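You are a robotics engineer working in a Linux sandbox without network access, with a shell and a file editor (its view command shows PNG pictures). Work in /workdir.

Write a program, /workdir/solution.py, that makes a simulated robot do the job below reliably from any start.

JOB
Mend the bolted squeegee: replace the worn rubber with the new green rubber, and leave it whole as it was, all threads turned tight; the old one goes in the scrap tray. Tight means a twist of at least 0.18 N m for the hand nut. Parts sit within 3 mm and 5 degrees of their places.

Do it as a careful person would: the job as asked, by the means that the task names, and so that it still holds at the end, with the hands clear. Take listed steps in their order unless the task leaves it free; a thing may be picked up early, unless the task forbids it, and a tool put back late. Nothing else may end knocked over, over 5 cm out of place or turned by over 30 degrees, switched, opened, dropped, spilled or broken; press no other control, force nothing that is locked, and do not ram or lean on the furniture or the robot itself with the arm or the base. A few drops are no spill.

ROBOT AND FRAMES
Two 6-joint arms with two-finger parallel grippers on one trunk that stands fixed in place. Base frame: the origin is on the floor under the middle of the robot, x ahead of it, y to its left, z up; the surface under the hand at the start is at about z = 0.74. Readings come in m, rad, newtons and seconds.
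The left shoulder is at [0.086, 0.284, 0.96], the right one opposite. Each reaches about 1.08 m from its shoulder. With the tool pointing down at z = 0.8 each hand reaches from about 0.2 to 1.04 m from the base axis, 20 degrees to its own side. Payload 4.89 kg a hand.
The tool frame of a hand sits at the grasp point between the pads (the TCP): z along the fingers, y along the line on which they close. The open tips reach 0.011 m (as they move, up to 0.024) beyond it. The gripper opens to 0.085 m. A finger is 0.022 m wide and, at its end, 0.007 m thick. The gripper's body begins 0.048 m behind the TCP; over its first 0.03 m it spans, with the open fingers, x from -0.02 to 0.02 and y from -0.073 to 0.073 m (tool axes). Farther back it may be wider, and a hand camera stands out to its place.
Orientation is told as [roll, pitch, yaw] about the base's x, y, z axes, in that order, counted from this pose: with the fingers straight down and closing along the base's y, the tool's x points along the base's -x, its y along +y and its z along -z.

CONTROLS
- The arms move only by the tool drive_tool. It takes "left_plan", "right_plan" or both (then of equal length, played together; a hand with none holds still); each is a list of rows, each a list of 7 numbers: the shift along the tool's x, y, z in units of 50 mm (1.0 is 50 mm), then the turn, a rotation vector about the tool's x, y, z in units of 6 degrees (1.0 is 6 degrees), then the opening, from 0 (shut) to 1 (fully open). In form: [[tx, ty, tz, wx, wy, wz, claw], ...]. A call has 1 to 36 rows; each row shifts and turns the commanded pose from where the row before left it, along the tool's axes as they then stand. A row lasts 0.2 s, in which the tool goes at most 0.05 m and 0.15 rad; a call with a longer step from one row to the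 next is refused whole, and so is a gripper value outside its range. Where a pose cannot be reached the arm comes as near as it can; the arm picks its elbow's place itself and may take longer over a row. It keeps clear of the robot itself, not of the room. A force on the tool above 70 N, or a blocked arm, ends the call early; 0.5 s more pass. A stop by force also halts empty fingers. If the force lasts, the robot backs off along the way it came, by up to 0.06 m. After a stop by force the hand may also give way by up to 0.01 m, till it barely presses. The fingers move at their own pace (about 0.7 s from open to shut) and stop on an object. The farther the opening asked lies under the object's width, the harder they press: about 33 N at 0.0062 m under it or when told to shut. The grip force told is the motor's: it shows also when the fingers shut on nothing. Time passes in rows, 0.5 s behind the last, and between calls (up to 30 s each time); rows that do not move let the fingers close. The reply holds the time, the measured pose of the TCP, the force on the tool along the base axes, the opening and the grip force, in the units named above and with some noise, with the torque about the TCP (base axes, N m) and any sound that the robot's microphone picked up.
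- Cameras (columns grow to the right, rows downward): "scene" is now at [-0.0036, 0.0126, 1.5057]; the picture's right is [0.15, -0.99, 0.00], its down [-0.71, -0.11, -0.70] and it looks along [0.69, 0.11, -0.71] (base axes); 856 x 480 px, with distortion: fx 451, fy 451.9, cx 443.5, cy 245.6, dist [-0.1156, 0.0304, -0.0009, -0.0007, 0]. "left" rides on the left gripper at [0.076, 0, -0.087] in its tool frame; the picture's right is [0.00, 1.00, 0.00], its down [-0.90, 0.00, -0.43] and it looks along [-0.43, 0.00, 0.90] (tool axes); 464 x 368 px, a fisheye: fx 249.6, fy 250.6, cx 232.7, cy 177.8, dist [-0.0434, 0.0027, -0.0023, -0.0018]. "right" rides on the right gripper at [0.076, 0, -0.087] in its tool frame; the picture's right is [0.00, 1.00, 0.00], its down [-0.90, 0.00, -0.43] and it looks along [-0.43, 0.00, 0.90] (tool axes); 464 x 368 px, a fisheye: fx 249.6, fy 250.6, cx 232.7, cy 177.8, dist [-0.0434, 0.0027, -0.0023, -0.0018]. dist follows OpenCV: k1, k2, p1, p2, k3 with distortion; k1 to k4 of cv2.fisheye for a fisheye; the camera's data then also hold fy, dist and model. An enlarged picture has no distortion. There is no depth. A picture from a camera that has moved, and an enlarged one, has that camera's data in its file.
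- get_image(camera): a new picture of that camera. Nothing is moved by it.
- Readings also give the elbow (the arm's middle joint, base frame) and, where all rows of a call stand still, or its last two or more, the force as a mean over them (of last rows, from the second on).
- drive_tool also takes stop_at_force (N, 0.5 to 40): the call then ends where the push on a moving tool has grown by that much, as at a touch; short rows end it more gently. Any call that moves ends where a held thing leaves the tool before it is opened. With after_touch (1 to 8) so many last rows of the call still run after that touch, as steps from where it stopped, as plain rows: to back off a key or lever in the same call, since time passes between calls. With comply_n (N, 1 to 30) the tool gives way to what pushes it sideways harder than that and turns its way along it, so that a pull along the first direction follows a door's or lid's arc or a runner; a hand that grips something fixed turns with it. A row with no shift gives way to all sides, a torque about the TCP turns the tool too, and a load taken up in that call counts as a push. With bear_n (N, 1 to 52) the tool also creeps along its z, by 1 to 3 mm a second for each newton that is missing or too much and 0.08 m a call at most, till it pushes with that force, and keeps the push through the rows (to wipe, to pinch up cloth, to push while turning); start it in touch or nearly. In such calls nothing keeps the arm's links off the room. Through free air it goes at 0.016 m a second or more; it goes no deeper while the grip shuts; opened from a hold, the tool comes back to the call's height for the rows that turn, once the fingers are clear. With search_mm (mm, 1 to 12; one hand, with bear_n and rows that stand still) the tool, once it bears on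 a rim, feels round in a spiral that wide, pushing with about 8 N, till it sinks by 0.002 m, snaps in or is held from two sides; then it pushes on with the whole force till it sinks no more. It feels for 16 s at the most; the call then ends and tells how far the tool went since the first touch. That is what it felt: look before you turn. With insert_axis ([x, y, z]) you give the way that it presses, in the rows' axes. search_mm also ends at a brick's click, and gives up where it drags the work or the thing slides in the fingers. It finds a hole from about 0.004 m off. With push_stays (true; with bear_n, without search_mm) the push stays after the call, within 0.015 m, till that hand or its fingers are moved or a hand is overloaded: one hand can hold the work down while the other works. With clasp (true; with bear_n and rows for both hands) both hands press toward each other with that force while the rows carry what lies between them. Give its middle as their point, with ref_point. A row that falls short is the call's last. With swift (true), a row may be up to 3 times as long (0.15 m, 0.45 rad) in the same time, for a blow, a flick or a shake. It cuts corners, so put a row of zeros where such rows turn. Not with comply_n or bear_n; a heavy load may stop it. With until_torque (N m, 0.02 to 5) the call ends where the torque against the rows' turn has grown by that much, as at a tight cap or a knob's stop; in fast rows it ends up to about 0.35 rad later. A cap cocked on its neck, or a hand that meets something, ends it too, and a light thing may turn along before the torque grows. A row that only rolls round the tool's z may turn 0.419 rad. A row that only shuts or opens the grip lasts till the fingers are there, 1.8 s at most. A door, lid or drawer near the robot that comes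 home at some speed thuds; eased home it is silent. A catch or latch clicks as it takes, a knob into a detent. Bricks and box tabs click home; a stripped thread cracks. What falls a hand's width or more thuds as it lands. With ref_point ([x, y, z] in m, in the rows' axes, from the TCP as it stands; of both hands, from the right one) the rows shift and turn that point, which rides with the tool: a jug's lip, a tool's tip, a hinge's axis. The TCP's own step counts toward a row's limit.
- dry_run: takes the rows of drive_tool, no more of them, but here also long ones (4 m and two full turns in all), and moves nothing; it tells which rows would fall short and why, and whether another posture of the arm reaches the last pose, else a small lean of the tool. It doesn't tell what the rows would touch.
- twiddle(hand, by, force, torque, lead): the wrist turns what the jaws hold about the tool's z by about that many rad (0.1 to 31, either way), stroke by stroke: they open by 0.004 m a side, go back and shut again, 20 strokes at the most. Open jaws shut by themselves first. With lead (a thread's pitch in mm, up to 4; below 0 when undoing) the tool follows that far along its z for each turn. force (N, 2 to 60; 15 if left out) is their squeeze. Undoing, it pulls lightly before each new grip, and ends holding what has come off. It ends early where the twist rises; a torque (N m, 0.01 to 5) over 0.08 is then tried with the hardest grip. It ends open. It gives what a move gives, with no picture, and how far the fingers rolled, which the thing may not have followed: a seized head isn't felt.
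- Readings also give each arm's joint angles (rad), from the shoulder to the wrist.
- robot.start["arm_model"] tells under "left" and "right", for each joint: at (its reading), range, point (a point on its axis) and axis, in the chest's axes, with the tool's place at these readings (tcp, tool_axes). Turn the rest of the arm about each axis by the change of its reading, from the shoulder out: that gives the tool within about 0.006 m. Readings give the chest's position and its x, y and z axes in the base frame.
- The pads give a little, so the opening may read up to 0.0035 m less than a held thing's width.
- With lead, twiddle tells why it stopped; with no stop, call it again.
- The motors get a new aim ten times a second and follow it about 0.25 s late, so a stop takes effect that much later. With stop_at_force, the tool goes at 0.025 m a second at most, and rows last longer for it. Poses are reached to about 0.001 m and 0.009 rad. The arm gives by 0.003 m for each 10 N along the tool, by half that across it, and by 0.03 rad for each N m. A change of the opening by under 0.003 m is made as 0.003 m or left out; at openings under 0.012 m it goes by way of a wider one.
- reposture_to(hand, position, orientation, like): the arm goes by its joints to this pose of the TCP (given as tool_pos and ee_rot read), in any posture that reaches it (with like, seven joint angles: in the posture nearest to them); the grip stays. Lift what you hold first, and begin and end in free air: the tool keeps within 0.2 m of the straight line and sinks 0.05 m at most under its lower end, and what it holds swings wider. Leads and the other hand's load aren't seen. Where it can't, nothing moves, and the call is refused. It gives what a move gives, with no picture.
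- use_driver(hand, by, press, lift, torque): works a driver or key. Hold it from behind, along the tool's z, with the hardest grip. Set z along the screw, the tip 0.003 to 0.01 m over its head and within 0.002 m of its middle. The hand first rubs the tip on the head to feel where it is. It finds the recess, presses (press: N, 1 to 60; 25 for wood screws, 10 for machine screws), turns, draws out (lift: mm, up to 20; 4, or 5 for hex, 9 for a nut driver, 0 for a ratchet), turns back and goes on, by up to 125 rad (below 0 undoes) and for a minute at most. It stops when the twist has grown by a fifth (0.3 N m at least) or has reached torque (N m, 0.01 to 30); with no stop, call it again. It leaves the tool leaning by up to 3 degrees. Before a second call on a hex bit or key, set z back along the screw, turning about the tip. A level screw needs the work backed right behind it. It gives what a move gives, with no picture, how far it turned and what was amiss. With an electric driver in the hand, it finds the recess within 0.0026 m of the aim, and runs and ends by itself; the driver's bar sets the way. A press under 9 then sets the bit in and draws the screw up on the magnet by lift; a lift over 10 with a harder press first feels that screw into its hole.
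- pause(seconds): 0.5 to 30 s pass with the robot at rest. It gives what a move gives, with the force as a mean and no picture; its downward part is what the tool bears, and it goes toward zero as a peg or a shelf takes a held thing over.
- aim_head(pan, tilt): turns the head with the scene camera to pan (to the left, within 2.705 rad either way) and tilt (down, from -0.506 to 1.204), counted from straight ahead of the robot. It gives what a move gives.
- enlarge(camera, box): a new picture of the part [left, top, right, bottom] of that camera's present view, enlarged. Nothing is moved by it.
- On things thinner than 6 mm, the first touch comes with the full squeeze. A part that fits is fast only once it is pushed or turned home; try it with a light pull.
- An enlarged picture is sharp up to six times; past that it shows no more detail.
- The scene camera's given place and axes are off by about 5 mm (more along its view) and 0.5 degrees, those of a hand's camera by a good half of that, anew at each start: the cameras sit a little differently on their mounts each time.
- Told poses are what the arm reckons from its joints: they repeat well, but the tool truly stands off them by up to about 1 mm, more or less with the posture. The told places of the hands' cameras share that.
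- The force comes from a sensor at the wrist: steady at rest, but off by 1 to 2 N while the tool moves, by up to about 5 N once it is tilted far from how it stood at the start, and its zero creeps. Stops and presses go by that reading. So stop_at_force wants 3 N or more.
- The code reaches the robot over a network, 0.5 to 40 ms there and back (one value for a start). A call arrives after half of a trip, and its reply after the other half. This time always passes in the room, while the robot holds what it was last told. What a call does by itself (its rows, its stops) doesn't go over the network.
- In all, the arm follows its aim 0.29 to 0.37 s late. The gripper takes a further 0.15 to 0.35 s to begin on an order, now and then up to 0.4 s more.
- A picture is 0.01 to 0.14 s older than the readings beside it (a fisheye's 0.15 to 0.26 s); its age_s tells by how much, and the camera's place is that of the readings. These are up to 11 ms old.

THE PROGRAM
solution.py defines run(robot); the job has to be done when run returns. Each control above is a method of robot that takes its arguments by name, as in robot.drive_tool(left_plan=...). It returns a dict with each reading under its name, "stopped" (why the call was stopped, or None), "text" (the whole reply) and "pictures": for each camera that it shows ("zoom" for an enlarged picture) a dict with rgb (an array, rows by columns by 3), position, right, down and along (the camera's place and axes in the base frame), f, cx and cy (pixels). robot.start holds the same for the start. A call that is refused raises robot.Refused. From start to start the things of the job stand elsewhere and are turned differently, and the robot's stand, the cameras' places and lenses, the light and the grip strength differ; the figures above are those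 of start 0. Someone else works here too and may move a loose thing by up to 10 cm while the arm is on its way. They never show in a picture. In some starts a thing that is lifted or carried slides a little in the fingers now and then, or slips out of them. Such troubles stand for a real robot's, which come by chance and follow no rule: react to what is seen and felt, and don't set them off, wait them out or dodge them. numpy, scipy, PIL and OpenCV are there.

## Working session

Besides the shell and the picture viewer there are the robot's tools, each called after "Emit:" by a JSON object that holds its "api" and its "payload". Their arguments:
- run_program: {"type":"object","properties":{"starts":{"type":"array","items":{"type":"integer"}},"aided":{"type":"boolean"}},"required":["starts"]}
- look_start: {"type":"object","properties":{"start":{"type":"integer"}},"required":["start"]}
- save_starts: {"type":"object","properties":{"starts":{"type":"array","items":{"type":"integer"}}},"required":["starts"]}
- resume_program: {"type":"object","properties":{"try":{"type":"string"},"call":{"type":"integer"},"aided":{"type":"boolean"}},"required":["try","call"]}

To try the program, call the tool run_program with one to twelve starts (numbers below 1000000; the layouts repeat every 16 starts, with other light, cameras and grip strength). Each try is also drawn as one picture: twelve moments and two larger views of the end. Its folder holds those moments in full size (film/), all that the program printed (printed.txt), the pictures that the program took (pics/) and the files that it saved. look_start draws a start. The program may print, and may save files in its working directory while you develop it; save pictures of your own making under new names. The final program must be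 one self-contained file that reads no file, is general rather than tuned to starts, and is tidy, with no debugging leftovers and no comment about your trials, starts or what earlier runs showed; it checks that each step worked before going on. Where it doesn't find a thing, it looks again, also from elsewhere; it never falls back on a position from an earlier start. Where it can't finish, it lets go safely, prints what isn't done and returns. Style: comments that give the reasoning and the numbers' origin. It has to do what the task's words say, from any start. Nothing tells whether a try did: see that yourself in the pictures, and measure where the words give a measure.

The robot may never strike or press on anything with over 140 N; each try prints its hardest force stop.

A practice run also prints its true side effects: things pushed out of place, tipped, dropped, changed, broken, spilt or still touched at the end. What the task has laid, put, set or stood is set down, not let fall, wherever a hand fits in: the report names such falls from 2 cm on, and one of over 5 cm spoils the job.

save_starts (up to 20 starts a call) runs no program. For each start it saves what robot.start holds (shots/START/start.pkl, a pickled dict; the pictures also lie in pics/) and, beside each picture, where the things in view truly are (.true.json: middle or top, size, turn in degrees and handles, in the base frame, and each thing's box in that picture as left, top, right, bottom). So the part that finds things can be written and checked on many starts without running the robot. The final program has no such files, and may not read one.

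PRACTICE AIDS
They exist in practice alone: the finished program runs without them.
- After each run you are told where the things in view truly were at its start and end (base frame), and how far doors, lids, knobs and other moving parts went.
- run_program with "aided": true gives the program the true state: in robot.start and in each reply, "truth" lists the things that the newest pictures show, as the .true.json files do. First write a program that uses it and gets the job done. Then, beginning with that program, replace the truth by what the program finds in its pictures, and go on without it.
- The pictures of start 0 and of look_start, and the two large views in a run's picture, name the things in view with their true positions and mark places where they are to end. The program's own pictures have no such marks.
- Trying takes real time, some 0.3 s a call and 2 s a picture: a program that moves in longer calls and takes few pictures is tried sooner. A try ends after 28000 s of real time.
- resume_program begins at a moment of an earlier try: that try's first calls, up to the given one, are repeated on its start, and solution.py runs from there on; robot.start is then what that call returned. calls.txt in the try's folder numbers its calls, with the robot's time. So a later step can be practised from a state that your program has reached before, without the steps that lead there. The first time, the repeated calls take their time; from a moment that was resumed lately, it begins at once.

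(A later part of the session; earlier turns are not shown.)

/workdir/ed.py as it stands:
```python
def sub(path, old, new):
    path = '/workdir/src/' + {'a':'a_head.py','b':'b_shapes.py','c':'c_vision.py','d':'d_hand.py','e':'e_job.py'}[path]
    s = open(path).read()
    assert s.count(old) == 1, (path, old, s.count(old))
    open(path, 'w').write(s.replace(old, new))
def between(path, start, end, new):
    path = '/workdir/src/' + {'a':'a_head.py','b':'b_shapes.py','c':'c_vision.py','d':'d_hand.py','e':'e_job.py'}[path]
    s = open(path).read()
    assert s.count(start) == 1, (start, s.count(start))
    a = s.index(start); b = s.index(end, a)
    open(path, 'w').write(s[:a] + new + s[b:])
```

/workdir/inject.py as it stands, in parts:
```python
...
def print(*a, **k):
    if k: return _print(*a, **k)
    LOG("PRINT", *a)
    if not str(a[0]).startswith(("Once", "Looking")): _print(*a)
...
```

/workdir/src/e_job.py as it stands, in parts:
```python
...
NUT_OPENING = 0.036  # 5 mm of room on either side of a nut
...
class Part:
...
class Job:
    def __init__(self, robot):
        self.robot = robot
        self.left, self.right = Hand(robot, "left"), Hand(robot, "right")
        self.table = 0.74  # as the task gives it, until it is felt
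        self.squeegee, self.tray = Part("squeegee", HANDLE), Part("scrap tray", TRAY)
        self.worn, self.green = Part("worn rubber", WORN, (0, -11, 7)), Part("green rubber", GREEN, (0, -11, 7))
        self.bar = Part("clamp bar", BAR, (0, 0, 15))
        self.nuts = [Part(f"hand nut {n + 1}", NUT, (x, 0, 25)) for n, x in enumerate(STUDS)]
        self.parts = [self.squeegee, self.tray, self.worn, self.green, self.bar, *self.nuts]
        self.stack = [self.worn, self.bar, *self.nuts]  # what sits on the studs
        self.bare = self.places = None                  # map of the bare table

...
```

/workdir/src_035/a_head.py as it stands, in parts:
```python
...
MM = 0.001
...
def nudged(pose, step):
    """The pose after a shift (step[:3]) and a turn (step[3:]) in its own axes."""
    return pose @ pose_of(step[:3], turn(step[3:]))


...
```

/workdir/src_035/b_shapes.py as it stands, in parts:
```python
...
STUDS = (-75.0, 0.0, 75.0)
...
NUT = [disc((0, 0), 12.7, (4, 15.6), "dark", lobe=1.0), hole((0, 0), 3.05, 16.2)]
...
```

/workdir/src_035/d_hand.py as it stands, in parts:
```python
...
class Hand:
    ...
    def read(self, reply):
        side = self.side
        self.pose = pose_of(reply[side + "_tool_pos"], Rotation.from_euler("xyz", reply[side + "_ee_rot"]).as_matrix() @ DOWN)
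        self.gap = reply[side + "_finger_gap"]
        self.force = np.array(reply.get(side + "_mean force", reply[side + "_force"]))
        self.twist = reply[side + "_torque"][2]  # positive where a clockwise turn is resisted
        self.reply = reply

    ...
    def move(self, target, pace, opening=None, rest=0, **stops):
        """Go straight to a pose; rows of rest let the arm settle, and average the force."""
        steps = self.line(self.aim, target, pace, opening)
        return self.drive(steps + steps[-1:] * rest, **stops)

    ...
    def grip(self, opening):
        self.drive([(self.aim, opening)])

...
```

```bash
cd /workdir; sed -n 430,850p src/e_job.py; cat src/z_debug.py
```

```text
        It is taken with the tool leaning 32 degrees toward the camera, and laid down with it leaning 50 degrees
        the other way, as far as camera and wrist stay off the table.  It topples from 60 degrees on."""
        def leaning(place, lean):
            tool = self.over(hand, level(place[:3, 3], yaw_of(self.squeegee.pose)), 0.0, spin)
            tool = nudged(tool, [0, 0, 0, 0, math.radians(lean), 0])
            return hand.hanging(nudged(tool, [0, 0, 7 * MM - finger_reach(nut.size[1]), 0, 0, 0]), self.table + 2.5 * MM)

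        print(f"Turning over {nut.name}.")
        for spin in (math.pi / 2, 0.0):  # closing along the squeegee first, in case it lies beside that
            tool = leaning(nut.pose, -32)
            hand.travel(nudged(tool, [0, 0, -0.035, 0, 0, 0]), self.clear, 0.045)
            hand.move(tool, 4 * MM, stop_at_force=5)
            hand.grip(0.0)
            LOG("  PRINT tip", round(spin, 1), hand.gap, hand.force, np.round((hand.pose - tool)[:3, 3] * 1000))
            if abs(hand.gap - nut.size[1]) < 6 * MM:  # held by its two faces, it would only roll
                self.hold(hand, nut)
                # The wrist swings 0.19 m outward, which the arm reaches only near the table's front.
                spot = self.free_spot(nut, np.array([0.55, nut.pose[1, 3], self.table]), [hand])
                hand.travel(hand.hanging(leaning(spot, 50), self.clear - 6 * MM), self.clear)
                if not self.set_down(hand, self.table):
                    raise Lost(f"{nut.name} met something on its way down")
                nut.pose = spot
                return
            self.let_go(hand)

    def hold(self, hand, part):
        """Note that the fingers have shut on a part, which centres it between them."""
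        grasp, by_edge = inv(hand.pose) @ part.pose, hand.gap < 0.5 * part.size[1]
        hand.load, hand.width = part, part.size[2] if by_edge else hand.gap
        hand.grasp = shifted(grasp, [0, -grasp[1, 3], 0]) if part.is_nut else squared(grasp, by_edge)
        if part in self.stack:
            self.stack.remove(part)

    def lift(self, hand):
        """Slowly and straight up, levelling the part, so that it comes off the studs without catching."""
        held = hand.aim @ hand.grasp
        tool = hand.leaned(uprighted(level(held[:3, 3], yaw_of(held)) @ inv(hand.grasp)), 0)
        hand.move(hand.leaned(hand.hanging(tool, max(hand.aim[2, 3] - hand.overhang(hand.aim), self.clear)), 0), 3 * MM, rest=2)

    def check_grasp(self, hand, view):
        """Measure how the held part sits in the fingers now.  Tells whether that was clear."""
        part, shape = hand.load, hand.load.held_shape
        part.pose = view.tool @ hand.grasp
        view.screens = view.gripper
        if part.is_nut:
            freedom, guesses = HELD_NUT, lobe_turns(fit([view], shape, part.pose, HELD_NUT, 8.0).pose)
        else:
            # A held strip's ends are out of the picture.  Its sides give its distance to about 2 %;
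            # its holes tell that better, and they alone tell how far along it is held.
            taken = view.tool @ squared(hand.grasp)
            sides = fit([view], shape[:1], taken, HELD_STRIP, 12.0).pose
            distances = [taken] + [shifted(sides, share * (sides[:3, 3] - view.pose[:3, 3])) for share in np.arange(-0.03, 0.031, 0.01)]
            freedom, guesses = HELD_STRIP, [pose @ pose_of([along * MM, 0, 0]) for pose in distances for along in np.arange(-15, 15.1, 0.75)]
        found = fit([view], shape, likeliest([view], shape if part.is_nut else shape[1:], guesses), freedom, 0)
        DEBUG(self, [view], part, found, held=inv(view.tool) @ found.pose, was=hand.grasp)
        if found.share > 0.5:
            part.pose, hand.grasp = found.pose, inv(view.tool) @ found.pose
        return found.share > 0.5

    def let_go(self, hand):
        """Open round the part, and draw the fingers straight back from it."""
        part, hand.load = hand.load, None
        if part:
            part.pose = hand.pose @ hand.grasp
        hand.grip(min(OPEN, hand.gap + 0.012))
        hand.move(nudged(hand.aim, [0, 0, -0.03, 0, 0, 0]), 6 * MM)

    def set_down(self, hand, floor):
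        """Lower the held part until it touches, and let go if that is at the level expected."""
        drop = hand.aim[2, 3] - hand.overhang(hand.aim) - floor
        if drop > 0.015 and hand.move(shifted(hand.aim, (0.012 - drop) * UP), 5 * MM, stop_at_force=3):
            return False
        touched = hand.move(hand.hanging(hand.aim, floor - 0.015), 1.5 * MM, stop_at_force=3)
        if touched:
            self.let_go(hand)
        return touched

    def put_aside(self, hand, near=None, hands=None):
        """Lay the held part on the bare table."""
        part = hand.load
        self.lift(hand)
        for _ in range(3):
            spot = self.free_spot(part, (hand.pose[:3, 3] if near is None else near) * [1, 1, 0] + self.table * UP, hands or [hand])
            if part.is_nut:
                spot = level(spot[:3, 3], yaw_of(hand.aim @ hand.grasp))
            else:
                spot = min((spot, spot @ part.half_turn), key=lambda p: abs(hand.wrist(p @ inv(hand.grasp)) - hand.wrist(hand.aim)))
            hand.travel(hand.hanging(uprighted(spot @ inv(hand.grasp)), self.clear - 6 * MM), self.clear)
            if self.set_down(hand, self.table):
                part.pose = level([*part.pose[:2, 3], self.table], yaw_of(part.pose))
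                return
            self.blot(self.bare, spot, part.box)
        raise GiveUp(f"no room on the table for the {part.name}")

    def recover(self, hand, trouble):
        """After a mishap: note where the part fell, open the fingers and lift them off."""
        print(f"Once more: {trouble}.")
        LOG("LOST", trouble, hand.reply["clock"], hand.pose[:3, 3], (hand.reply["stopped"] or "")[:60])
        if hand.load:
            fallen = hand.pose @ hand.grasp
            hand.load.pose, hand.load = level([*fallen[:2, 3], self.table + 0.015], yaw_of(fallen)), None
            hand.grip(0.0)
            if hand.gap > 4 * MM:  # it has only tipped over between the fingers
                hand.move(hand.hanging(hand.aim, self.table), 3 * MM, stop_at_force=3)
        if hand.gap > 4 * MM:
            hand.grip(min(OPEN, hand.gap + 0.01))
        hand.move(hand.leaned(shifted(hand.aim, 0.03 * UP), 0), 0.01)

    def bring(self, hand, part, put, arrived=None, then=None):
        """Take a part and put() it somewhere, till arrived() says so; if it is lost, find it and begin again."""
        attempt, balked_at = 0, None
        for _ in range(24):
            try:
                if hand.load is not part:
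                    self.locate(hand, part, then)
                    if arrived and arrived():
                        return
                    again = balked_at is not None and norm(balked_at - part.pose[:3, 3]) < 0.015
                    attempt, balked_at = attempt + 1 if again else 0, part.pose[:3, 3]
                    if not part.is_nut and (attempt % 4 == 3 or self.hugs_tray(part)):
                        self.drag(hand, part, attempt)
                    self.pick(hand, part, then, attempt)
                    balked_at = None
                put()
                if not arrived:
                    return
            except Lost as trouble:
                if hand.load:
                    balked_at = None
                self.recover(hand, trouble)
        raise GiveUp(f"cannot get the {part.name} to its place")

    # -- onto the studs -------------------------------------------------------

    def line_up(self, part, taken):
        """Measure the held part and the squeegee in one picture, which cancels most of the camera's
        errors.  Gives the reading of the tool's pose with the part's holes right on the studs' tops."""
        hand = self.left

        def tool_at(height):
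            place = self.squeegee.pose @ at_height(part.seat, height)
            if part.is_nut:
                place = level(place[:3, 3], yaw_of(self.over_stud(part, 0) @ hand.grasp))
            return place @ inv(hand.grasp)

        for _ in range(3):
            view = self.sight(hand, self.squeegee, lambda: tool_at(STUD_TOP + 0.012))
            clear = self.check_grasp(hand, view)
            # One picture does not tell a nut that slid up from one that slid sideways.
            slid = part.is_nut and norm((hand.grasp - taken)[:3, 3]) > 1.2 * MM
            if slid or not clear or tilt_of(hand.grasp) > 0.15:
                self.put_aside(hand)
                raise Lost(f"the {part.name} has shifted in the fingers")
            if apart(view.tool @ hand.grasp, tool_at(STUD_TOP + 0.012) @ hand.grasp, part.box) < 3 * MM:
                break
        return hand.pose @ inv(view.tool) @ tool_at(STUD_TOP)

    def lower_onto_studs(self, part, depth):
        """Lower the held part till its underside is so far under the studs' tops.  Gives the tool's
        height at which it would touch them.

        The holes are 1.2 mm wider than the studs, about one step of the arm's joints.  A part that
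        sits on the studs is lifted and tried again, on a spiral out to 2 mm."""
        hand, taken = self.left, self.left.grasp
        for attempt in range(18):
            if attempt % 6 == 0:
                goal = self.line_up(part, taken)
            radius, angle = 0.5 * MM * math.sqrt(max(0, attempt - 1)), 2.4 * attempt  # the golden angle spreads them evenly
            hand.home_in(shifted(goal, [radius * math.cos(angle), radius * math.sin(angle), 3 * MM]), part.size[0] / 3)
            hand.move(shifted(hand.aim, (goal[2, 3] - depth - hand.pose[2, 3]) * UP), 1.2 * MM, stop_at_force=3.5)
            LOG("  sunk", attempt, round((goal[2, 3] - hand.pose[2, 3]) * 1000, 1), (hand.pose[:2, 3] - goal[:2, 3]) @ self.squeegee.pose[:2, :2] * 1000,
                round(math.degrees(wrap(yaw_of(hand.pose) - yaw_of(goal))), 2), hand.force, bool(hand.reply["stopped"]))
            if goal[2, 3] - hand.pose[2, 3] > 3.5 * MM:
                return goal[2, 3]
            hand.move(at_height(hand.aim, goal[2, 3] + (0.012 if attempt % 6 == 5 else 3 * MM)), 3 * MM)
        self.put_aside(hand)
        raise Lost(f"the {part.name} does not go onto the studs")

    def fit_strip(self, part):
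        """Put the rubber or the bar onto the studs, and see that it lies flat in its place."""
        hand = self.left

        def put():
            on_top = self.lower_onto_studs(part, 7 * MM)
            hand.move(at_height(hand.aim, on_top - STUD_TOP + part.seat[2, 3] - 4 * MM), 2 * MM, stop_at_force=5)
            LOG("  seated", (on_top - hand.pose[2, 3]) * 1000, hand.force, bool(hand.reply["stopped"]))
            self.let_go(hand)

        def seated():
            if norm(part.pose[:2, 3] - self.squeegee.pose[:2, 3]) > 0.04:
                return False
            self.sight(hand, self.squeegee, lambda: self.over(hand, self.squeegee.pose @ part.seat, 0.075))
            seat = self.squeegee.pose @ part.seat
            ways = [part.pose] if part.is_rubber else [part.pose, part.pose @ part.half_turn]
            LOG("  off seat", min(apart(pose, seat, part.box) for pose in ways) * 1000)
            return min(apart(pose, seat, part.box) for pose in ways) < 3 * MM

        self.bring(hand, part, put, seated, self.squeegee.pose)
        self.stack.append(part)
        self.note(self.squeegee, self.squeegee.pose)

    # -- the nuts -------------------------------------------------------------

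    def regrip(self, nut, raised, wrist):
        """Open, turn the wrist back, centre on the stud anew and shut.  Gives the
        upward force and the twist that the sensor reads with open fingers."""
        hand = self.left
        hand.load = None
        back = hand.roll(hand.wrist(hand.aim) - wrist, 0.41, NUT_OPENING)
        hand.drive([(hand.aim, NUT_OPENING)] + back + back[-1:] * 3)
        idle = hand.force[2], hand.twist
        view = hand.look()
        found = self.measure([view], self.squeegee, self.squeegee.pose, LYING)
        if found.share > 0.6:
            self.note(self.squeegee, found.pose)
        miss = carried(self.squeegee.pose @ nut.seat, (raised + self.tcp_height(nut)) * UP) - view.tool[:3, 3]
        LOG("  regrip", np.round(miss * 1000, 1), round(math.degrees(yaw_of(self.squeegee.pose)), 1), idle)
        steps = [(shifted(hand.aim, miss), NUT_OPENING)] if norm(miss) > 1.2 * MM else []
        hand.drive(steps + [(steps[0][0] if steps else hand.aim, 0.0)] * 2)
        if abs(hand.gap - nut.size[1] + 1.5 * MM) > 4 * MM:
            raise Lost(f"the fingers did not close on {nut.name}")
        return idle

    def pressed_turn(self, angle, pace, press, **stops):
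        """Turn the held nut while pushing the squeegee onto the table, so that it does not turn along."""
        hand = self.left
        down = nudged(hand.aim, [0, 0, press, 0, 0, 0])
        hand.drive([(down, 0.0)] * 2)
        before = hand.wrist(hand.pose)
        stopped = hand.drive(hand.roll(angle, pace, 0.0, PITCH), **stops)
        LOG("  turn", round(before - hand.wrist(hand.pose), 2), hand.force, hand.reply["left_torque"], (hand.reply["stopped"] or "")[:70])
        return stopped, (before - hand.wrist(hand.pose)) / (2 * math.pi)

    def straddle(self, nut):
        """Lower the open fingers round a nut on its stud."""
        hand = self.left
        self.sight(hand, self.squeegee, lambda: self.over_stud(nut, 0.055), 0.045)
        tool = hand.with_wrist(self.over_stud(nut, self.tcp_height(nut)), hand.wrist(hand.aim))
        hand.move(shifted(tool, 0.022 * UP), 0.01, NUT_OPENING)
        if hand.move(tool, 4 * MM, stop_at_force=5):
            raise Lost(f"the fingers met something beside {nut.name}")

    def unscrew(self, nut):
        """Turn the nut between the fingers off its stud; ends holding it."""
        hand, turns = self.left, 0.0
        while turns < 14:
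            idle, _ = self.regrip(nut, min(turns, 6) * PITCH, -WRIST_RANGE)
            if turns == 0:
                turns -= self.pressed_turn(-1.2, 0.15, 4.5 * MM)[1]
                hand.drive([(nudged(hand.aim, [0, 0, -4.5 * MM, 0, 0, 0]), 0.0)])
            angle = WRIST_RANGE - hand.wrist(hand.aim)
            hand.drive(hand.roll(-angle, 0.41, 0.0, PITCH))
            turns += angle / (2 * math.pi)
            # The stud's thread stands 6 mm into the nut.  A nut that still holds lifts
            # the squeegee with it: about 5 N, against 0.1 N for the nut alone.
            if turns > 5.6:
                rest = hand.aim
                hand.move(shifted(rest, 3 * MM * UP), 3 * MM, rest=4)
                LOG("  pull", turns, hand.force[2] - idle)
                if idle - hand.force[2] < 2:
                    nut.pose = at_height(nut.pose, hand.pose[2, 3] - self.tcp_height(nut))
                    self.hold(hand, nut)
                    return
                hand.move(rest, 3 * MM)
        raise GiveUp(f"{nut.name} does not come off")

    def take_off_nut(self, nut):
        hand = self.left
        for _ in range(4):
            try:
                self.straddle(nut)
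                self.unscrew(nut)
                # Well in front of the squeegee no strip is carried over it, and so none can fall on it.
                front = np.array([self.squeegee.pose[0, 3] - 0.18, hand.pose[1, 3], 0])
                return self.bring(hand, nut, lambda: self.put_aside(hand, front))
            except Lost as trouble:
                self.recover(hand, trouble)
        raise GiveUp(f"cannot get hold of {nut.name}")

    def wrench(self, nut):
        """Turn a nut that has met the bar on in small steps, reading the twist at rest after each.
        Tells whether it got tight.

        The aim is 0.3 N m: well over the 0.18 asked, and under the 0.5 at which the pads slip.
        From 0.2 on the twist rises steeply, so a nut that takes 0.3 rad more is left at that."""
        hand = self.left
        _, idle = self.regrip(nut, 0.0, WRIST_RANGE)
        hand.drive([(nudged(hand.aim, [0, 0, 5.5 * MM, 0, 0, 0]), 0.0)] * 2)
        twists = [0.0]
        while len(twists) < 30 and twists[-1] < 0.3 and sum(twist > 0.2 for twist in twists) < 6:
            hand.drive(hand.roll(0.05 if twists[-1] > 0.12 else 0.08, 0.1, 0.0) * 2)
            twists.append(hand.twist - idle)
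        LOG("  wrench", np.array(twists), hand.force)
        hand.grip(NUT_OPENING)
        hand.move(nudged(hand.aim, [0, 0, -5.5 * MM, 0, 0, 0]), 3 * MM)
        return max(twists) > 0.22

    def tighten(self, nut):
        """Run down the nut between the fingers and turn it tight.  Tells whether it got tight."""
        turns = 0.0
        while turns < 10:
            self.regrip(nut, max(0.0, 6 - turns) * PITCH, WRIST_RANGE)
            # It meets the bar after about 6 turns; slower rows there stop the wrist sooner.
            met, turned = self.pressed_turn(2 * WRIST_RANGE, 0.3 if turns < 5 else 0.09, 4 * MM, until_torque=0.12)
            if met and self.wrench(nut):
                return True
            turns += max(turned, 0.3)
        return False

    def is_down(self, nut):
        """Whether the picture shows a nut right down on the bar."""
        hand = self.left
        view = self.sight(hand, self.squeegee, lambda: self.over_stud(nut, 0.055), 0.045)
        view.screens = view.gripper
        seen = likeliest([view], nut.shape, [shifted(pose, up * MM * UP) for up in range(-1, 8) for pose in lobe_turns(nut.pose)])
        LOG("  nut up by", (seen[2, 3] - nut.pose[2, 3]) * 1000, agreement([view], nut.shape, seen))
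        return seen[2, 3] - nut.pose[2, 3] < 2.5 * MM

    def screw_on(self, nut):
        """Set the held nut on its stud and tighten it; if it does not run down, take it off again."""
        hand = self.left
        self.lower_onto_studs(nut, 8 * MM)
        hand.load = None
        self.stack.append(nut)
        try:
            tight = self.tighten(nut)
        except Lost:
            self.stack.remove(nut)
            raise
        self.let_go(hand)
        if not (tight and self.is_down(nut)):
            self.take_off_nut(nut)
            raise Lost(f"{nut.name} did not take the thread")

    # -- the tray -------------------------------------------------------------

    def scrap_worn_rubber(self):
        """The left hand lays it where both hands reach; the right one takes it on to the tray."""
        left, hand, worn, tray = self.left, self.right, self.worn, self.tray
        between = np.array([self.squeegee.pose[0, 3] - 0.1, self.squeegee.pose[1, 3] - 0.2, 0])
        self.bring(left, worn, lambda: self.put_aside(left, between, [left, hand]))
        self.park(left)
        self.calibrate(hand, worn)

        def above(along=0.0, nearer=0.0):
            place = shifted(tray.pose, -nearer * np.sign(tray.pose[0, 1]) * tray.pose[:3, 1])
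            tool = min((place @ way @ inv(hand.grasp) for way in (np.eye(4), tray.half_turn)),
                       key=lambda p: abs(hand.wrist(p) - hand.wrist(hand.aim)))
            tool = at_height(nudged(tool, [along, 0, 0, 0, 0, 0]), self.clear + 0.02)
            tool = hand.leaned(tool, 0.025, tray.pose[:3, 0])
            return hand.hanging(tool, self.clear - 4 * MM)

        def put():
            # From beside it the rubber does not hide the tray, and from 50 mm along its end is in view.
            self.sight(hand, tray, lambda: above(0.05, 0.085))
            hand.travel(above(), self.clear)
            if not self.set_down(hand, self.table + 4 * MM):
                self.put_aside(hand)

        def in_tray():
            if norm(worn.pose[:2, 3] - tray.pose[:2, 3]) > 0.12:
                return False
            self.sight(hand, tray, lambda: hand.leaned(nudged(self.over(hand, tray.pose, 0.1), [0.04, 0, 0, 0, 0, 0])))
            outline = carried(inv(tray.pose) @ worn.pose, corners(worn.box))
            LOG("  in tray", np.abs(outline).max(axis=0) * 1000)
            return np.all(np.abs(outline) < tray.box[1] - [0, 0, 8 * MM])

        self.bring(hand, worn, put, in_tray)
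        self.park(hand)

    # -- all of it ------------------------------------------------------------

    def get_ready(self):
        for hand in (self.right, self.left):
            self.park(hand)
        self.survey([self.squeegee, self.green, self.tray], np.array([0.75, 0.1, self.table]), 0.6)
        self.blot(self.bare, self.green.pose, SPARES_BOARD)
        self.feel_table()
        self.calibrate(self.left, self.squeegee)

    def withdraw(self):
        """Set down whatever is still held, and take the hands away."""
        for hand in (self.left, self.right):
            try:
                hand.aim = hand.pose
                try:
                    if hand.load:
                        self.put_aside(hand)
                except (GiveUp, Lost):
                    if hand.load:
                        self.set_down(hand, self.table)
                self.let_go(hand)
                self.park(hand)
            except (GiveUp, Lost, self.robot.Refused) as trouble:
                print(f"The {hand.side} hand stays where it is: {trouble}.")

    def steps(self):
        left, bar = self.left, self.bar
        return [("look round", self.get_ready),
                *[(f"take off {nut.name}", lambda nut=nut: self.take_off_nut(nut)) for nut in self.nuts],
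                ("take off the clamp bar", lambda: self.bring(left, bar, lambda: self.put_aside(left, left.pose[:3, 3] + [-0.1, 0.2, 0]))),
                ("put the worn rubber in the scrap tray", self.scrap_worn_rubber),
                ("put on the green rubber", lambda: self.fit_strip(self.green)),
                ("put on the clamp bar", lambda: self.fit_strip(bar)),
                *[(f"put on and tighten {nut.name}", lambda nut=nut: self.bring(left, nut, lambda: self.screw_on(nut))) for nut in self.nuts],
                ("take the hands away", lambda: self.park(left))]


def run(robot):
    job = Job(robot)
    steps = job.steps()
    for number, (name, step) in enumerate(steps):
        LOG(f"== {name}", job.left.reply["clock"])
        try:
            step()
        except (GiveUp, Lost, robot.Refused) as trouble:
            print(f"Stopped: {trouble}.")
            print("Not done: " + "; ".join(name for name, _ in steps[number:]) + ".")
            job.withdraw()
            return
    print("The squeegee is mended.")
np.set_printoptions(precision=2, suppress=True, linewidth=200)
_n = [0]
def LOG(*a):
    with open('debug.txt', 'a') as f: print(*a, file=f)
def DEBUG(job, views, part, found, held=None, was=None):
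    _n[0] += 1
    P = found.pose
    txt = f"  fit{_n[0]} {part.name} n{len(views)} share {found.share:.2f} {'' if found.whole else 'NOEND'} {P[:3,3]*1000} yaw {math.degrees(yaw_of(P)):.2f} tilt {math.degrees(tilt_of(P)):.1f}"
    if held is not None:
        D = inv(was) @ held
        txt += f" held {held[:3,3]*1000} change {D[:3,3]*1000} {np.degrees(turn_of(D[:3,:3]))}"
    LOG(txt)
    ims = []
    for v in views[-2:]:
        im = cv2.resize(np.ascontiguousarray(v.lens['rgb'][:, :, ::-1]), None, fx=2, fy=2, interpolation=cv2.INTER_CUBIC)
        px = edges(v, part.shape, P).pixels
        for q in px: cv2.circle(im, (int(round((q[0] + .5) * 32 - 8)), int(round((q[1] + .5) * 32 - 8))), 16, (0, 255, 255), -1, cv2.LINE_AA, 4)
        ims.append(im)
    cv2.imwrite(f"fit{_n[0]:03d}.jpg", np.hstack(ims))
```

```bash
cd /workdir; cp -r src src_039
python - <<'E'
from ed import *
sub('e', '''        hand.grip(NUT_OPENING)
        hand.move(nudged(hand.aim, [0, 0, -5.5 * MM, 0, 0, 0]), 3 * MM)
        return max(twists) > 0.22''', '''        hand.grip(NUT_OPENING)
        hand.move(nudged(hand.aim, [0, 0, -5.5 * MM, 0, 0, 0]), 3 * MM)
        print(f"Twist on the {nut.name}: {max(twists):.2f} N m.")
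        return max(twists) > 0.22''')
sub('e', '''Part(f"hand nut {n + 1}", NUT, (x, 0, 25)) for n, x in enumerate(STUDS)]''',
 '''Part(f"{rank} nut", NUT, (x, 0, 25)) for rank, x in zip(("first", "second", "third"), STUDS)]''')
s = open('src/e_job.py').read()
import re
for m in re.finditer(r'.*nut\.name.*', s): print(m.group(0))
E
```

```text
        print(f"Turning over {nut.name}.")
                    raise Lost(f"{nut.name} met something on its way down")
            raise Lost(f"the fingers did not close on {nut.name}")
            raise Lost(f"the fingers met something beside {nut.name}")
        raise GiveUp(f"{nut.name} does not come off")
        raise GiveUp(f"cannot get hold of {nut.name}")
        print(f"Twist on the {nut.name}: {max(twists):.2f} N m.")
            raise Lost(f"{nut.name} did not take the thread")
                *[(f"take off {nut.name}", lambda nut=nut: self.take_off_nut(nut)) for nut in self.nuts],
                *[(f"put on and tighten {nut.name}", lambda nut=nut: self.bring(left, nut, lambda: self.screw_on(nut))) for nut in self.nuts],
```

```bash
cd /workdir
python - <<'E'
import re
s = open('src/e_job.py').read()
s = re.sub(r'(?<!the )\{nut\.name\}', 'the {nut.name}', s)
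open('src/e_job.py','w').write(s)
E
grep -n 'nut.name' src/e_job.py
cat > build_final.py <<'E'
import ast, glob
src = "".join(open(f).read() for f in sorted(glob.glob('/workdir/src/[a-e]_*.py')))
drop = set()
for node in ast.walk(ast.parse(src)):
    if isinstance(node, ast.Expr) and isinstance(node.value, ast.Call) and getattr(node.value.func, 'id', '') in ('LOG', 'DEBUG'):
        drop.update(range(node.lineno, node.end_lineno + 1))
out = "".join(l for i, l in enumerate(src.splitlines(True), 1) if i not in drop)
tree = ast.parse(out)
# unused local names
for fn in ast.walk(tree):
    if isinstance(fn, ast.FunctionDef):
        st = {n.id for n in ast.walk(fn) if isinstance(n, ast.Name) and isinstance(n.ctx, ast.Store)} | {a.arg for a in fn.args.args}
        ld = {n.id for n in ast.walk(fn) if isinstance(n, ast.Name) and isinstance(n.ctx, ast.Load)}
        un = st - ld - {'_', 'self'}
        if un: print('unused in', fn.name, un)
names = [n.id for n in ast.walk(tree) if isinstance(n, ast.Name) and isinstance(n.ctx, ast.Load)] + [n.attr for n in ast.walk(tree) if isinstance(n, ast.Attribute) and isinstance(n.ctx, ast.Load)]
for n in ast.walk(tree):
    if isinstance(n, (ast.FunctionDef, ast.ClassDef)) and n.name not in names and n.name not in ('run', '__init__'): print('unused def', n.name)
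    if isinstance(n, ast.Attribute) and isinstance(n.ctx, ast.Store) and n.attr not in names: print('unused attr', n.attr)
for n in tree.body:
    if isinstance(n, ast.Assign):
        for t in n.targets:
            if isinstance(t, ast.Name) and t.id not in names: print('unused const', t.id)
open('/workdir/solution.py', 'w').write(out)
print(len(out.splitlines()), 'lines; longest', max(map(len, out.splitlines())))
E
python build_final.py; cat show.sh; grep -n "LOG\|DEBUG" solution.py
```

```text
437:        print(f"Turning over the {nut.name}.")
450:                    raise Lost(f"the {nut.name} met something on its way down")
650:            raise Lost(f"the fingers did not close on the {nut.name}")
670:            raise Lost(f"the fingers met something beside the {nut.name}")
694:        raise GiveUp(f"the {nut.name} does not come off")
707:        raise GiveUp(f"cannot get hold of the {nut.name}")
725:        print(f"Twist on the {nut.name}: {max(twists):.2f} N m.")
763:            raise Lost(f"the {nut.name} did not take the thread")
830:                *[(f"take off the {nut.name}", lambda nut=nut: self.take_off_nut(nut)) for nut in self.nuts],
835:                *[(f"put on and tighten the {nut.name}", lambda nut=nut: self.bring(left, nut, lambda: self.screw_on(nut))) for nut in self.nuts],
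1445 lines; longest 146
#!/bin/sh
grep -hE "^==|^SEEN|^LOST|weight|^PRINT (Look|Stop)" $1/debug.txt | sed 's/ stopped in row.*//; s/ None$//; s/  */ /g' | cut -c1-150
```

Emit:
{"api": "run_program", "payload": {"starts": [50,51,52,53,54,55,56,57,58,59,60,61]}}

```text
start 50: the program ran to its end; ended at 1131 s after 560 calls; force stops 0; side effects: none; picture: runs/040_start50/film.png
truly, at the start (base frame, m): squeegee handle middle [0.828, 0.097, 0.758], turned -140.0 degrees; green rubber middle [0.984, 0.442, 0.765], turned -103.0 degrees; clamp bar middle [0.809, 0.119, 0.76], turned -140.0 degrees; hand nut middle [0.867, 0.167, 0.773], turned -140.0 degrees; hand nut middle [0.809, 0.119, 0.773], turned -140.0 degrees; hand nut middle [0.752, 0.07, 0.773], turned -140.0 degrees; worn rubber middle [0.802, 0.127, 0.751], turned -140.0 degrees; scrap tray top [0.912, -0.209, 0.744], turned -93.0 degrees; scrap tray middle [0.912, -0.209, 0.755], turned -93.0 degrees; folded teal t-shirt middle [0.755, -0.629, 0.792], turned -90.0 degrees; folded teal t-shirt middle [0.762, -0.623, 0.771], turned -89.0 degrees
truly, at the end (base frame, m): squeegee handle middle [0.83, 0.092, 0.758], turned -137.0 degrees; green rubber middle [0.803, 0.12, 0.751], turned -137.0 degrees; clamp bar middle [0.81, 0.113, 0.76], turned -137.0 degrees; hand nut middle [0.865, 0.164, 0.773], turned 49.0 degrees; hand nut middle [0.81, 0.113, 0.773], turned 45.0 degrees; hand nut middle [0.756, 0.061, 0.773], turned 43.0 degrees; worn rubber middle [0.913, -0.213, 0.748], turned -93.0 degrees; scrap tray top [0.912, -0.209, 0.744], turned -93.0 degrees; folded teal t-shirt middle [0.755, -0.629, 0.792], turned -90.0 degrees; folded teal t-shirt middle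 [0.762, -0.623, 0.771], turned -89.0 degrees; folded teal t-shirt middle [0.754, -0.631, 0.75], turned -91.0 degrees
Twist on the first nut: 0.30 N m.
Twist on the second nut: 0.35 N m.
Twist on the third nut: 0.34 N m.
The squeegee is mended.

start 51: the program ran to its end; ended at 1311 s after 681 calls; force stops 0; side effects: none; picture: runs/040_start51/film.png
truly, at the start (base frame, m): squeegee handle middle [0.915, 0.25, 0.758], turned -73.0 degrees; green rubber middle [0.872, 0.538, 0.765], turned -72.0 degrees; clamp bar middle [0.887, 0.242, 0.76], turned -73.0 degrees; hand nut middle [0.865, 0.313, 0.773], turned -73.0 degrees; hand nut middle [0.887, 0.242, 0.773], turned -73.0 degrees; hand nut middle [0.909, 0.17, 0.773], turned -73.0 degrees; worn rubber middle [0.877, 0.238, 0.751], turned -73.0 degrees; scrap tray top [0.886, -0.069, 0.744], turned -101.0 degrees; scrap tray middle [0.886, -0.069, 0.755], turned -101.0 degrees
truly, at the end (base frame, m): squeegee handle middle [0.919, 0.263, 0.758], turned -73.0 degrees; green rubber middle [0.882, 0.251, 0.751], turned -73.0 degrees; clamp bar middle [0.892, 0.254, 0.76], turned -73.0 degrees; hand nut middle [0.87, 0.326, 0.773], turned 8.0 degrees; hand nut middle [0.892, 0.254, 0.773], turned -59.0 degrees; hand nut middle [0.914, 0.182, 0.773], turned -60.0 degrees; worn rubber middle [0.884, -0.071, 0.748], turned -101.0 degrees; scrap tray top [0.886, -0.069, 0.744], turned -101.0 degrees; folded teal t-shirt middle [0.705, -0.529, 0.792], turned -90.0 degrees; folded teal t-shirt middle [0.712, -0.523, 0.771], turned -89.0 degrees; folded teal t-shirt middle [0.704, -0.531, 0.75], turned -91.0 degrees; spares board middle [0.872, 0.538, 0.75], turned -72.0 degrees
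Once more: the fingers met something beside the worn rubber.
Once more: the first nut slipped out of the fingers.
Looking for the first nut.
Turning over the first nut.
Turning over the first nut.
Twist on the first nut: 0.33 N m.
Twist on the second nut: 0.37 N m.
Twist on the third nut: 0.34 N m.
The squeegee is mended.

start 52: the program ran to its end; ended at 1252 s after 655 calls; force stops 0; side effects: none; picture: runs/040_start52/film.png
truly, at the start (base frame, m): squeegee handle middle [0.775, 0.12, 0.758], turned -123.0 degrees; green rubber middle [0.847, 0.402, 0.765], turned -108.0 degrees; clamp bar middle [0.751, 0.136, 0.76], turned -123.0 degrees; hand nut middle [0.793, 0.198, 0.773], turned -123.0 degrees; hand nut middle [0.751, 0.136, 0.773], turned -123.0 degrees; hand nut middle [0.71, 0.073, 0.773], turned -123.0 degrees; worn rubber middle [0.742, 0.142, 0.751], turned -123.0 degrees; scrap tray top [0.825, -0.242, 0.744], turned -96.0 degrees; scrap tray middle [0.825, -0.242, 0.755], turned -96.0 degrees; spares board middle [0.847, 0.402, 0.75], turned -108.0 degrees
truly, at the end (base frame, m): squeegee handle middle [0.789, 0.119, 0.758], turned -118.0 degrees; green rubber middle [0.754, 0.137, 0.751], turned -118.0 degrees; clamp bar middle [0.764, 0.133, 0.76], turned -117.0 degrees; hand nut middle [0.799, 0.199, 0.773], turned 86.0 degrees; hand nut middle [0.764, 0.133, 0.773], turned 67.0 degrees; hand nut middle [0.729, 0.066, 0.773], turned 68.0 degrees; worn rubber middle [0.825, -0.245, 0.748], turned -96.0 degrees; scrap tray top [0.825, -0.242, 0.744], turned -96.0 degrees; folded teal t-shirt middle [0.655, -0.629, 0.792], turned -90.0 degrees; folded teal t-shirt middle [0.662, -0.623, 0.771], turned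 -89.0 degrees; folded teal t-shirt middle [0.654, -0.631, 0.75], turned -91.0 degrees; spares board middle [0.847, 0.402, 0.75], turned -108.0 degrees
Once more: the third nut slipped out of the fingers.
Once more: the green rubber slipped out of the fingers.
Once more: the green rubber is caught on something.
Once more: the green rubber was laid flat, to be taken squarely.
Twist on the first nut: 0.31 N m.
Twist on the second nut: 0.32 N m.
Twist on the third nut: 0.37 N m.
The squeegee is mended.

start 53: the program ran to its end; ended at 1279 s after 682 calls; force stops 0; side effects: none; picture: runs/040_start53/film.png
truly, at the start (base frame, m): squeegee handle middle [0.697, 0.201, 0.758], turned -136.0 degrees; green rubber middle [0.834, 0.498, 0.765], turned -76.0 degrees; clamp bar middle [0.677, 0.222, 0.76], turned -136.0 degrees; hand nut middle [0.731, 0.274, 0.773], turned -136.0 degrees; hand nut middle [0.677, 0.222, 0.773], turned -136.0 degrees; hand nut middle [0.623, 0.17, 0.773], turned -136.0 degrees; worn rubber middle [0.669, 0.23, 0.751], turned -136.0 degrees; scrap tray top [0.835, -0.116, 0.744], turned -88.0 degrees; scrap tray middle [0.835, -0.116, 0.755], turned -88.0 degrees; spares board middle [0.834, 0.498, 0.75], turned -76.0 degrees
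truly, at the end (base frame, m): squeegee handle middle [0.698, 0.199, 0.758], turned -133.0 degrees; green rubber middle [0.67, 0.226, 0.751], turned -133.0 degrees; clamp bar middle [0.678, 0.218, 0.76], turned -133.0 degrees; hand nut middle [0.729, 0.273, 0.773], turned 49.0 degrees; hand nut middle [0.678, 0.218, 0.773], turned 56.0 degrees; hand nut middle [0.626, 0.164, 0.773], turned -135.0 degrees; worn rubber middle [0.835, -0.119, 0.748], turned -89.0 degrees; scrap tray top [0.835, -0.116, 0.744], turned -88.0 degrees; folded teal t-shirt middle [0.655, -0.529, 0.792], turned -90.0 degrees; folded teal t-shirt middle [0.662, -0.523, 0.771], turned -89.0 degrees; folded teal t-shirt middle [0.654, -0.531, 0.75], turned -91.0 degrees; spares board middle [0.834, 0.498, 0.75], turned -76.0 degrees
Once more: the worn rubber slipped out of the fingers.
Once more: the worn rubber was laid flat, to be taken squarely.
Once more: the worn rubber slipped out of the fingers.
Once more: the worn rubber slipped out of the fingers.
Twist on the first nut: 0.35 N m.
Twist on the second nut: 0.36 N m.
Once more: the third nut has shifted in the fingers.
Twist on the third nut: 0.34 N m.
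The squeegee is mended.

start 54: the program ran to its end; ended at 1110 s after 576 calls; force stops 0; side effects: none; picture: runs/040_start54/film.png
truly, at the start (base frame, m): squeegee handle middle [0.762, 0.251, 0.758], turned -109.0 degrees; green rubber middle [0.871, 0.565, 0.765], turned -78.0 degrees; clamp bar middle [0.735, 0.26, 0.76], turned -109.0 degrees; hand nut middle [0.759, 0.331, 0.773], turned -109.0 degrees; hand nut middle [0.735, 0.26, 0.773], turned -109.0 degrees; hand nut middle [0.711, 0.189, 0.773], turned -109.0 degrees; worn rubber middle [0.724, 0.263, 0.751], turned -109.0 degrees; scrap tray top [0.88, -0.066, 0.744], turned -71.0 degrees; spares board middle [0.871, 0.565, 0.75], turned -78.0 degrees; scrap tray middle [0.88, -0.066, 0.755], turned -71.0 degrees; folded teal t-shirt middle [0.705, -0.479, 0.792], turned -90.0 degrees; folded teal t-shirt middle [0.712, -0.473, 0.771], turned -89.0 degrees
truly, at the end (base frame, m): squeegee handle middle [0.77, 0.251, 0.758], turned -107.0 degrees; green rubber middle [0.732, 0.262, 0.751], turned -107.0 degrees; clamp bar middle [0.743, 0.26, 0.76], turned -107.0 degrees; hand nut middle [0.765, 0.331, 0.773], turned 71.0 degrees; hand nut middle [0.743, 0.259, 0.773], turned 75.0 degrees; hand nut middle [0.72, 0.187, 0.773], turned 66.0 degrees; worn rubber middle [0.881, -0.069, 0.748], turned -71.0 degrees; scrap tray top [0.88, -0.066, 0.744], turned -71.0 degrees; folded teal t-shirt middle [0.705, -0.479, 0.792], turned -90.0 degrees; folded teal t-shirt middle [0.712, -0.473, 0.771], turned -89.0 degrees; folded teal t-shirt middle [0.704, -0.481, 0.75], turned -91.0 degrees; spares board middle [0.871, 0.565, 0.75], turned -78.0 degrees
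Twist on the first nut: 0.32 N m.
Twist on the second nut: 0.36 N m.
Twist on the third nut: 0.26 N m.
The squeegee is mended.

start 55: the program ran to its end; ended at 1136 s after 573 calls; force stops 0; side effects: none; picture: runs/040_start55/film.png
truly, at the start (base frame, m): squeegee handle middle [0.837, 0.044, 0.758], turned -109.0 degrees; green rubber middle [0.908, 0.365, 0.765], turned -87.0 degrees; clamp bar middle [0.81, 0.053, 0.76], turned -109.0 degrees; hand nut middle [0.834, 0.124, 0.773], turned -109.0 degrees; hand nut middle [0.81, 0.053, 0.773], turned -109.0 degrees; hand nut middle [0.786, -0.018, 0.773], turned -109.0 degrees; worn rubber middle [0.8, 0.057, 0.751], turned -109.0 degrees; scrap tray top [0.982, -0.309, 0.744], turned -83.0 degrees; spares board middle [0.908, 0.365, 0.75], turned -87.0 degrees
truly, at the end (base frame, m): squeegee handle middle [0.851, 0.048, 0.758], turned -106.0 degrees; green rubber middle [0.813, 0.059, 0.751], turned -106.0 degrees; clamp bar middle [0.824, 0.057, 0.76], turned -106.0 degrees; hand nut middle [0.845, 0.128, 0.773], turned 66.0 degrees; hand nut middle [0.824, 0.056, 0.773], turned -127.0 degrees; hand nut middle [0.803, -0.016, 0.773], turned -99.0 degrees; worn rubber middle [0.984, -0.312, 0.748], turned -83.0 degrees; scrap tray top [0.982, -0.309, 0.744], turned -83.0 degrees; folded teal t-shirt middle [0.755, -0.679, 0.792], turned -90.0 degrees; folded teal t-shirt middle [0.762, -0.673, 0.771], turned -89.0 degrees; folded teal t-shirt middle [0.754, -0.681, 0.75], turned -91.0 degrees
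Twist on the first nut: 0.31 N m.
Twist on the second nut: 0.41 N m.
Twist on the third nut: 0.37 N m.
The squeegee is mended.

start 56: the program ran to its end; ended at 1251 s after 654 calls; force stops 0; side effects: none; picture: runs/040_start56/film.png
truly, at the start (base frame, m): squeegee handle middle [0.901, 0.208, 0.758], turned -64.0 degrees; green rubber middle [0.983, 0.509, 0.765], turned -106.0 degrees; clamp bar middle [0.876, 0.195, 0.76], turned -64.0 degrees; hand nut middle [0.842, 0.263, 0.773], turned -64.0 degrees; hand nut middle [0.876, 0.195, 0.773], turned -64.0 degrees; hand nut middle [0.909, 0.128, 0.773], turned -64.0 degrees; worn rubber middle [0.866, 0.191, 0.751], turned -64.0 degrees; scrap tray top [0.995, -0.092, 0.744], turned -105.0 degrees
truly, at the end (base frame, m): squeegee handle middle [0.904, 0.219, 0.758], turned -60.0 degrees; green rubber middle [0.87, 0.199, 0.751], turned -60.0 degrees; clamp bar middle [0.879, 0.204, 0.76], turned -60.0 degrees; hand nut middle [0.842, 0.269, 0.773], turned 120.0 degrees; hand nut middle [0.879, 0.204, 0.773], turned -53.0 degrees; hand nut middle [0.916, 0.139, 0.773], turned -61.0 degrees; worn rubber middle [1.001, -0.097, 0.748], turned -105.0 degrees; scrap tray top [0.989, -0.09, 0.744], turned -105.0 degrees; folded teal t-shirt middle [0.805, -0.529, 0.792], turned -90.0 degrees; folded teal t-shirt middle [0.812, -0.523, 0.771], turned -89.0 degrees; folded teal t-shirt middle [0.804, -0.531, 0.75], turned -91.0 degrees
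Once more: the first nut has shifted in the fingers.
Twist on the first nut: 0.31 N m.
Twist on the second nut: 0.30 N m.
Twist on the third nut: 0.31 N m.
The squeegee is mended.

start 57: the program ran to its end; ended at 1177 s after 577 calls; force stops 0; side effects: none; picture: runs/040_start57/film.png
truly, at the start (base frame, m): squeegee handle middle [0.733, 0.15, 0.758], turned -97.0 degrees; green rubber middle [0.94, 0.481, 0.765], turned -100.0 degrees; clamp bar middle [0.705, 0.154, 0.76], turned -97.0 degrees; hand nut middle [0.714, 0.228, 0.773], turned -97.0 degrees; hand nut middle [0.705, 0.154, 0.773], turned -97.0 degrees; hand nut middle [0.695, 0.079, 0.773], turned -97.0 degrees; worn rubber middle [0.694, 0.155, 0.751], turned -97.0 degrees; scrap tray top [0.939, -0.134, 0.744], turned -101.0 degrees; spares board middle [0.94, 0.481, 0.75], turned -100.0 degrees; scrap tray middle [0.939, -0.134, 0.755], turned -101.0 degrees
truly, at the end (base frame, m): squeegee handle middle [0.741, 0.152, 0.758], turned -93.0 degrees; green rubber middle [0.702, 0.154, 0.751], turned -93.0 degrees; clamp bar middle [0.712, 0.154, 0.76], turned -93.0 degrees; hand nut middle [0.716, 0.228, 0.773], turned -101.0 degrees; hand nut middle [0.712, 0.153, 0.773], turned -83.0 degrees; hand nut middle [0.708, 0.078, 0.773], turned -87.0 degrees; worn rubber middle [0.938, -0.137, 0.748], turned -102.0 degrees; scrap tray top [0.939, -0.134, 0.744], turned -101.0 degrees; folded teal t-shirt middle [0.705, -0.579, 0.792], turned -90.0 degrees; folded teal t-shirt middle [0.712, -0.573, 0.771], turned -89.0 degrees; folded teal t-shirt middle [0.704, -0.581, 0.75], turned -91.0 degrees
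Twist on the first nut: 0.32 N m.
Twist on the second nut: 0.25 N m.
Twist on the third nut: 0.30 N m.
The squeegee is mended.

start 58: the program ran to its end; ended at 1144 s after 572 calls; force stops 0; side effects: none; picture: runs/040_start58/film.png
truly, at the start (base frame, m): squeegee handle middle [0.783, 0.102, 0.758], turned -86.0 degrees; green rubber middle [0.952, 0.454, 0.765], turned -115.0 degrees; clamp bar middle [0.754, 0.1, 0.76], turned -86.0 degrees; hand nut middle [0.749, 0.175, 0.773], turned -86.0 degrees; hand nut middle [0.754, 0.1, 0.773], turned -86.0 degrees; hand nut middle [0.76, 0.025, 0.773], turned -86.0 degrees; worn rubber middle [0.743, 0.099, 0.751], turned -86.0 degrees; scrap tray top [0.926, -0.225, 0.744], turned -99.0 degrees; scrap tray middle [0.926, -0.225, 0.755], turned -99.0 degrees; spares board middle [0.952, 0.454, 0.75], turned -115.0 degrees
truly, at the end (base frame, m): squeegee handle middle [0.79, 0.103, 0.758], turned -82.0 degrees; green rubber middle [0.751, 0.098, 0.751], turned -82.0 degrees; clamp bar middle [0.761, 0.099, 0.76], turned -82.0 degrees; hand nut middle [0.751, 0.174, 0.773], turned -65.0 degrees; hand nut middle [0.762, 0.099, 0.773], turned -68.0 degrees; hand nut middle [0.772, 0.025, 0.773], turned -72.0 degrees; worn rubber middle [0.926, -0.228, 0.748], turned -99.0 degrees; scrap tray top [0.926, -0.225, 0.744], turned -99.0 degrees; folded teal t-shirt middle [0.755, -0.629, 0.792], turned -90.0 degrees; folded teal t-shirt middle [0.762, -0.623, 0.771], turned -89.0 degrees; folded teal t-shirt middle [0.754, -0.631, 0.75], turned -91.0 degrees
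Twist on the first nut: 0.33 N m.
Twist on the second nut: 0.35 N m.
Twist on the third nut: 0.30 N m.
The squeegee is mended.

start 59: the program ran to its end; ended at 1114 s after 570 calls; force stops 0; side effects: none; picture: runs/040_start59/film.png
truly, at the start (base frame, m): squeegee handle middle [0.801, 0.08, 0.758], turned -108.0 degrees; green rubber middle [0.947, 0.401, 0.765], turned -73.0 degrees; clamp bar middle [0.774, 0.089, 0.76], turned -108.0 degrees; hand nut middle [0.797, 0.16, 0.773], turned -108.0 degrees; hand nut middle [0.774, 0.089, 0.773], turned -108.0 degrees; hand nut middle [0.75, 0.018, 0.773], turned -108.0 degrees; worn rubber middle [0.763, 0.092, 0.751], turned -108.0 degrees; scrap tray top [0.91, -0.24, 0.744], turned -73.0 degrees; scrap tray middle [0.91, -0.24, 0.755], turned -73.0 degrees
truly, at the end (base frame, m): squeegee handle middle [0.817, 0.09, 0.758], turned -101.0 degrees; green rubber middle [0.779, 0.097, 0.751], turned -102.0 degrees; clamp bar middle [0.788, 0.095, 0.76], turned -101.0 degrees; hand nut middle [0.804, 0.169, 0.773], turned 82.0 degrees; hand nut middle [0.789, 0.095, 0.773], turned -76.0 degrees; hand nut middle [0.774, 0.022, 0.773], turned -73.0 degrees; worn rubber middle [0.911, -0.242, 0.748], turned -73.0 degrees; scrap tray top [0.91, -0.24, 0.744], turned -73.0 degrees; folded teal t-shirt middle [0.755, -0.679, 0.792], turned -90.0 degrees; folded teal t-shirt middle [0.762, -0.673, 0.771], turned -89.0 degrees; folded teal t-shirt middle [0.754, -0.681, 0.75], turned -91.0 degrees
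Twist on the first nut: 0.32 N m.
Twist on the second nut: 0.37 N m.
Twist on the third nut: 0.30 N m.
The squeegee is mended.

start 60: the program ran to its end; ended at 1131 s after 560 calls; force stops 0; side effects: none; picture: runs/040_start60/film.png
truly, at the start (base frame, m): squeegee handle middle [0.842, 0.129, 0.758], turned -38.0 degrees; green rubber middle [0.891, 0.414, 0.765], turned -103.0 degrees; clamp bar middle [0.825, 0.106, 0.76], turned -38.0 degrees; hand nut middle [0.765, 0.152, 0.773], turned -38.0 degrees; hand nut middle [0.825, 0.106, 0.773], turned -38.0 degrees; hand nut middle [0.884, 0.06, 0.773], turned -38.0 degrees; worn rubber middle [0.818, 0.097, 0.751], turned -38.0 degrees; scrap tray top [0.9, -0.208, 0.744], turned -96.0 degrees; scrap tray middle [0.9, -0.208, 0.755], turned -96.0 degrees
truly, at the end (base frame, m): squeegee handle middle [0.844, 0.133, 0.758], turned -36.0 degrees; green rubber middle [0.821, 0.102, 0.751], turned -36.0 degrees; clamp bar middle [0.828, 0.11, 0.76], turned -36.0 degrees; hand nut middle [0.766, 0.154, 0.773], turned -34.0 degrees; hand nut middle [0.827, 0.11, 0.773], turned -31.0 degrees; hand nut middle [0.888, 0.066, 0.773], turned -30.0 degrees; worn rubber middle [0.899, -0.211, 0.748], turned -96.0 degrees; scrap tray top [0.901, -0.208, 0.744], turned -96.0 degrees; folded teal t-shirt middle [0.655, -0.629, 0.792], turned -90.0 degrees; folded teal t-shirt middle [0.662, -0.623, 0.771], turned -89.0 degrees; folded teal t-shirt middle [0.654, -0.631, 0.75], turned -91.0 degrees
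Twist on the first nut: 0.31 N m.
Twist on the second nut: 0.31 N m.
Twist on the third nut: 0.30 N m.
The squeegee is mended.

start 61: the program ran to its end; ended at 1179 s after 603 calls; force stops 0; side effects: none; picture: runs/040_start61/film.png
truly, at the start (base frame, m): squeegee handle middle [0.784, 0.157, 0.758], turned -131.0 degrees; green rubber middle [0.89, 0.46, 0.765], turned -98.0 degrees; clamp bar middle [0.763, 0.175, 0.76], turned -131.0 degrees; hand nut middle [0.812, 0.232, 0.773], turned -131.0 degrees; hand nut middle [0.763, 0.175, 0.773], turned -131.0 degrees; hand nut middle [0.713, 0.119, 0.773], turned -131.0 degrees; worn rubber middle [0.755, 0.183, 0.751], turned -131.0 degrees; scrap tray top [0.855, -0.161, 0.744], turned -78.0 degrees; spares board middle [0.89, 0.46, 0.75], turned -98.0 degrees
truly, at the end (base frame, m): squeegee handle middle [0.787, 0.156, 0.758], turned -131.0 degrees; green rubber middle [0.758, 0.182, 0.751], turned -131.0 degrees; clamp bar middle [0.765, 0.175, 0.76], turned -130.0 degrees; hand nut middle [0.814, 0.232, 0.773], turned 43.0 degrees; hand nut middle [0.766, 0.175, 0.773], turned 120.0 degrees; hand nut middle [0.717, 0.118, 0.773], turned 47.0 degrees; worn rubber middle [0.856, -0.164, 0.748], turned -78.0 degrees; scrap tray top [0.855, -0.161, 0.744], turned -78.0 degrees; folded teal t-shirt middle [0.705, -0.579, 0.792], turned -90.0 degrees; folded teal t-shirt middle [0.712, -0.573, 0.771], turned -89.0 degrees; folded teal t-shirt middle [0.704, -0.581, 0.75], turned -91.0 degrees; spares board middle [0.891, 0.46, 0.75], turned -98.0 degrees
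Twist on the first nut: 0.37 N m.
Once more: the fingers did not close on the second nut.
Twist on the second nut: 0.30 N m.
Twist on the third nut: 0.33 N m.
The squeegee is mended.
```

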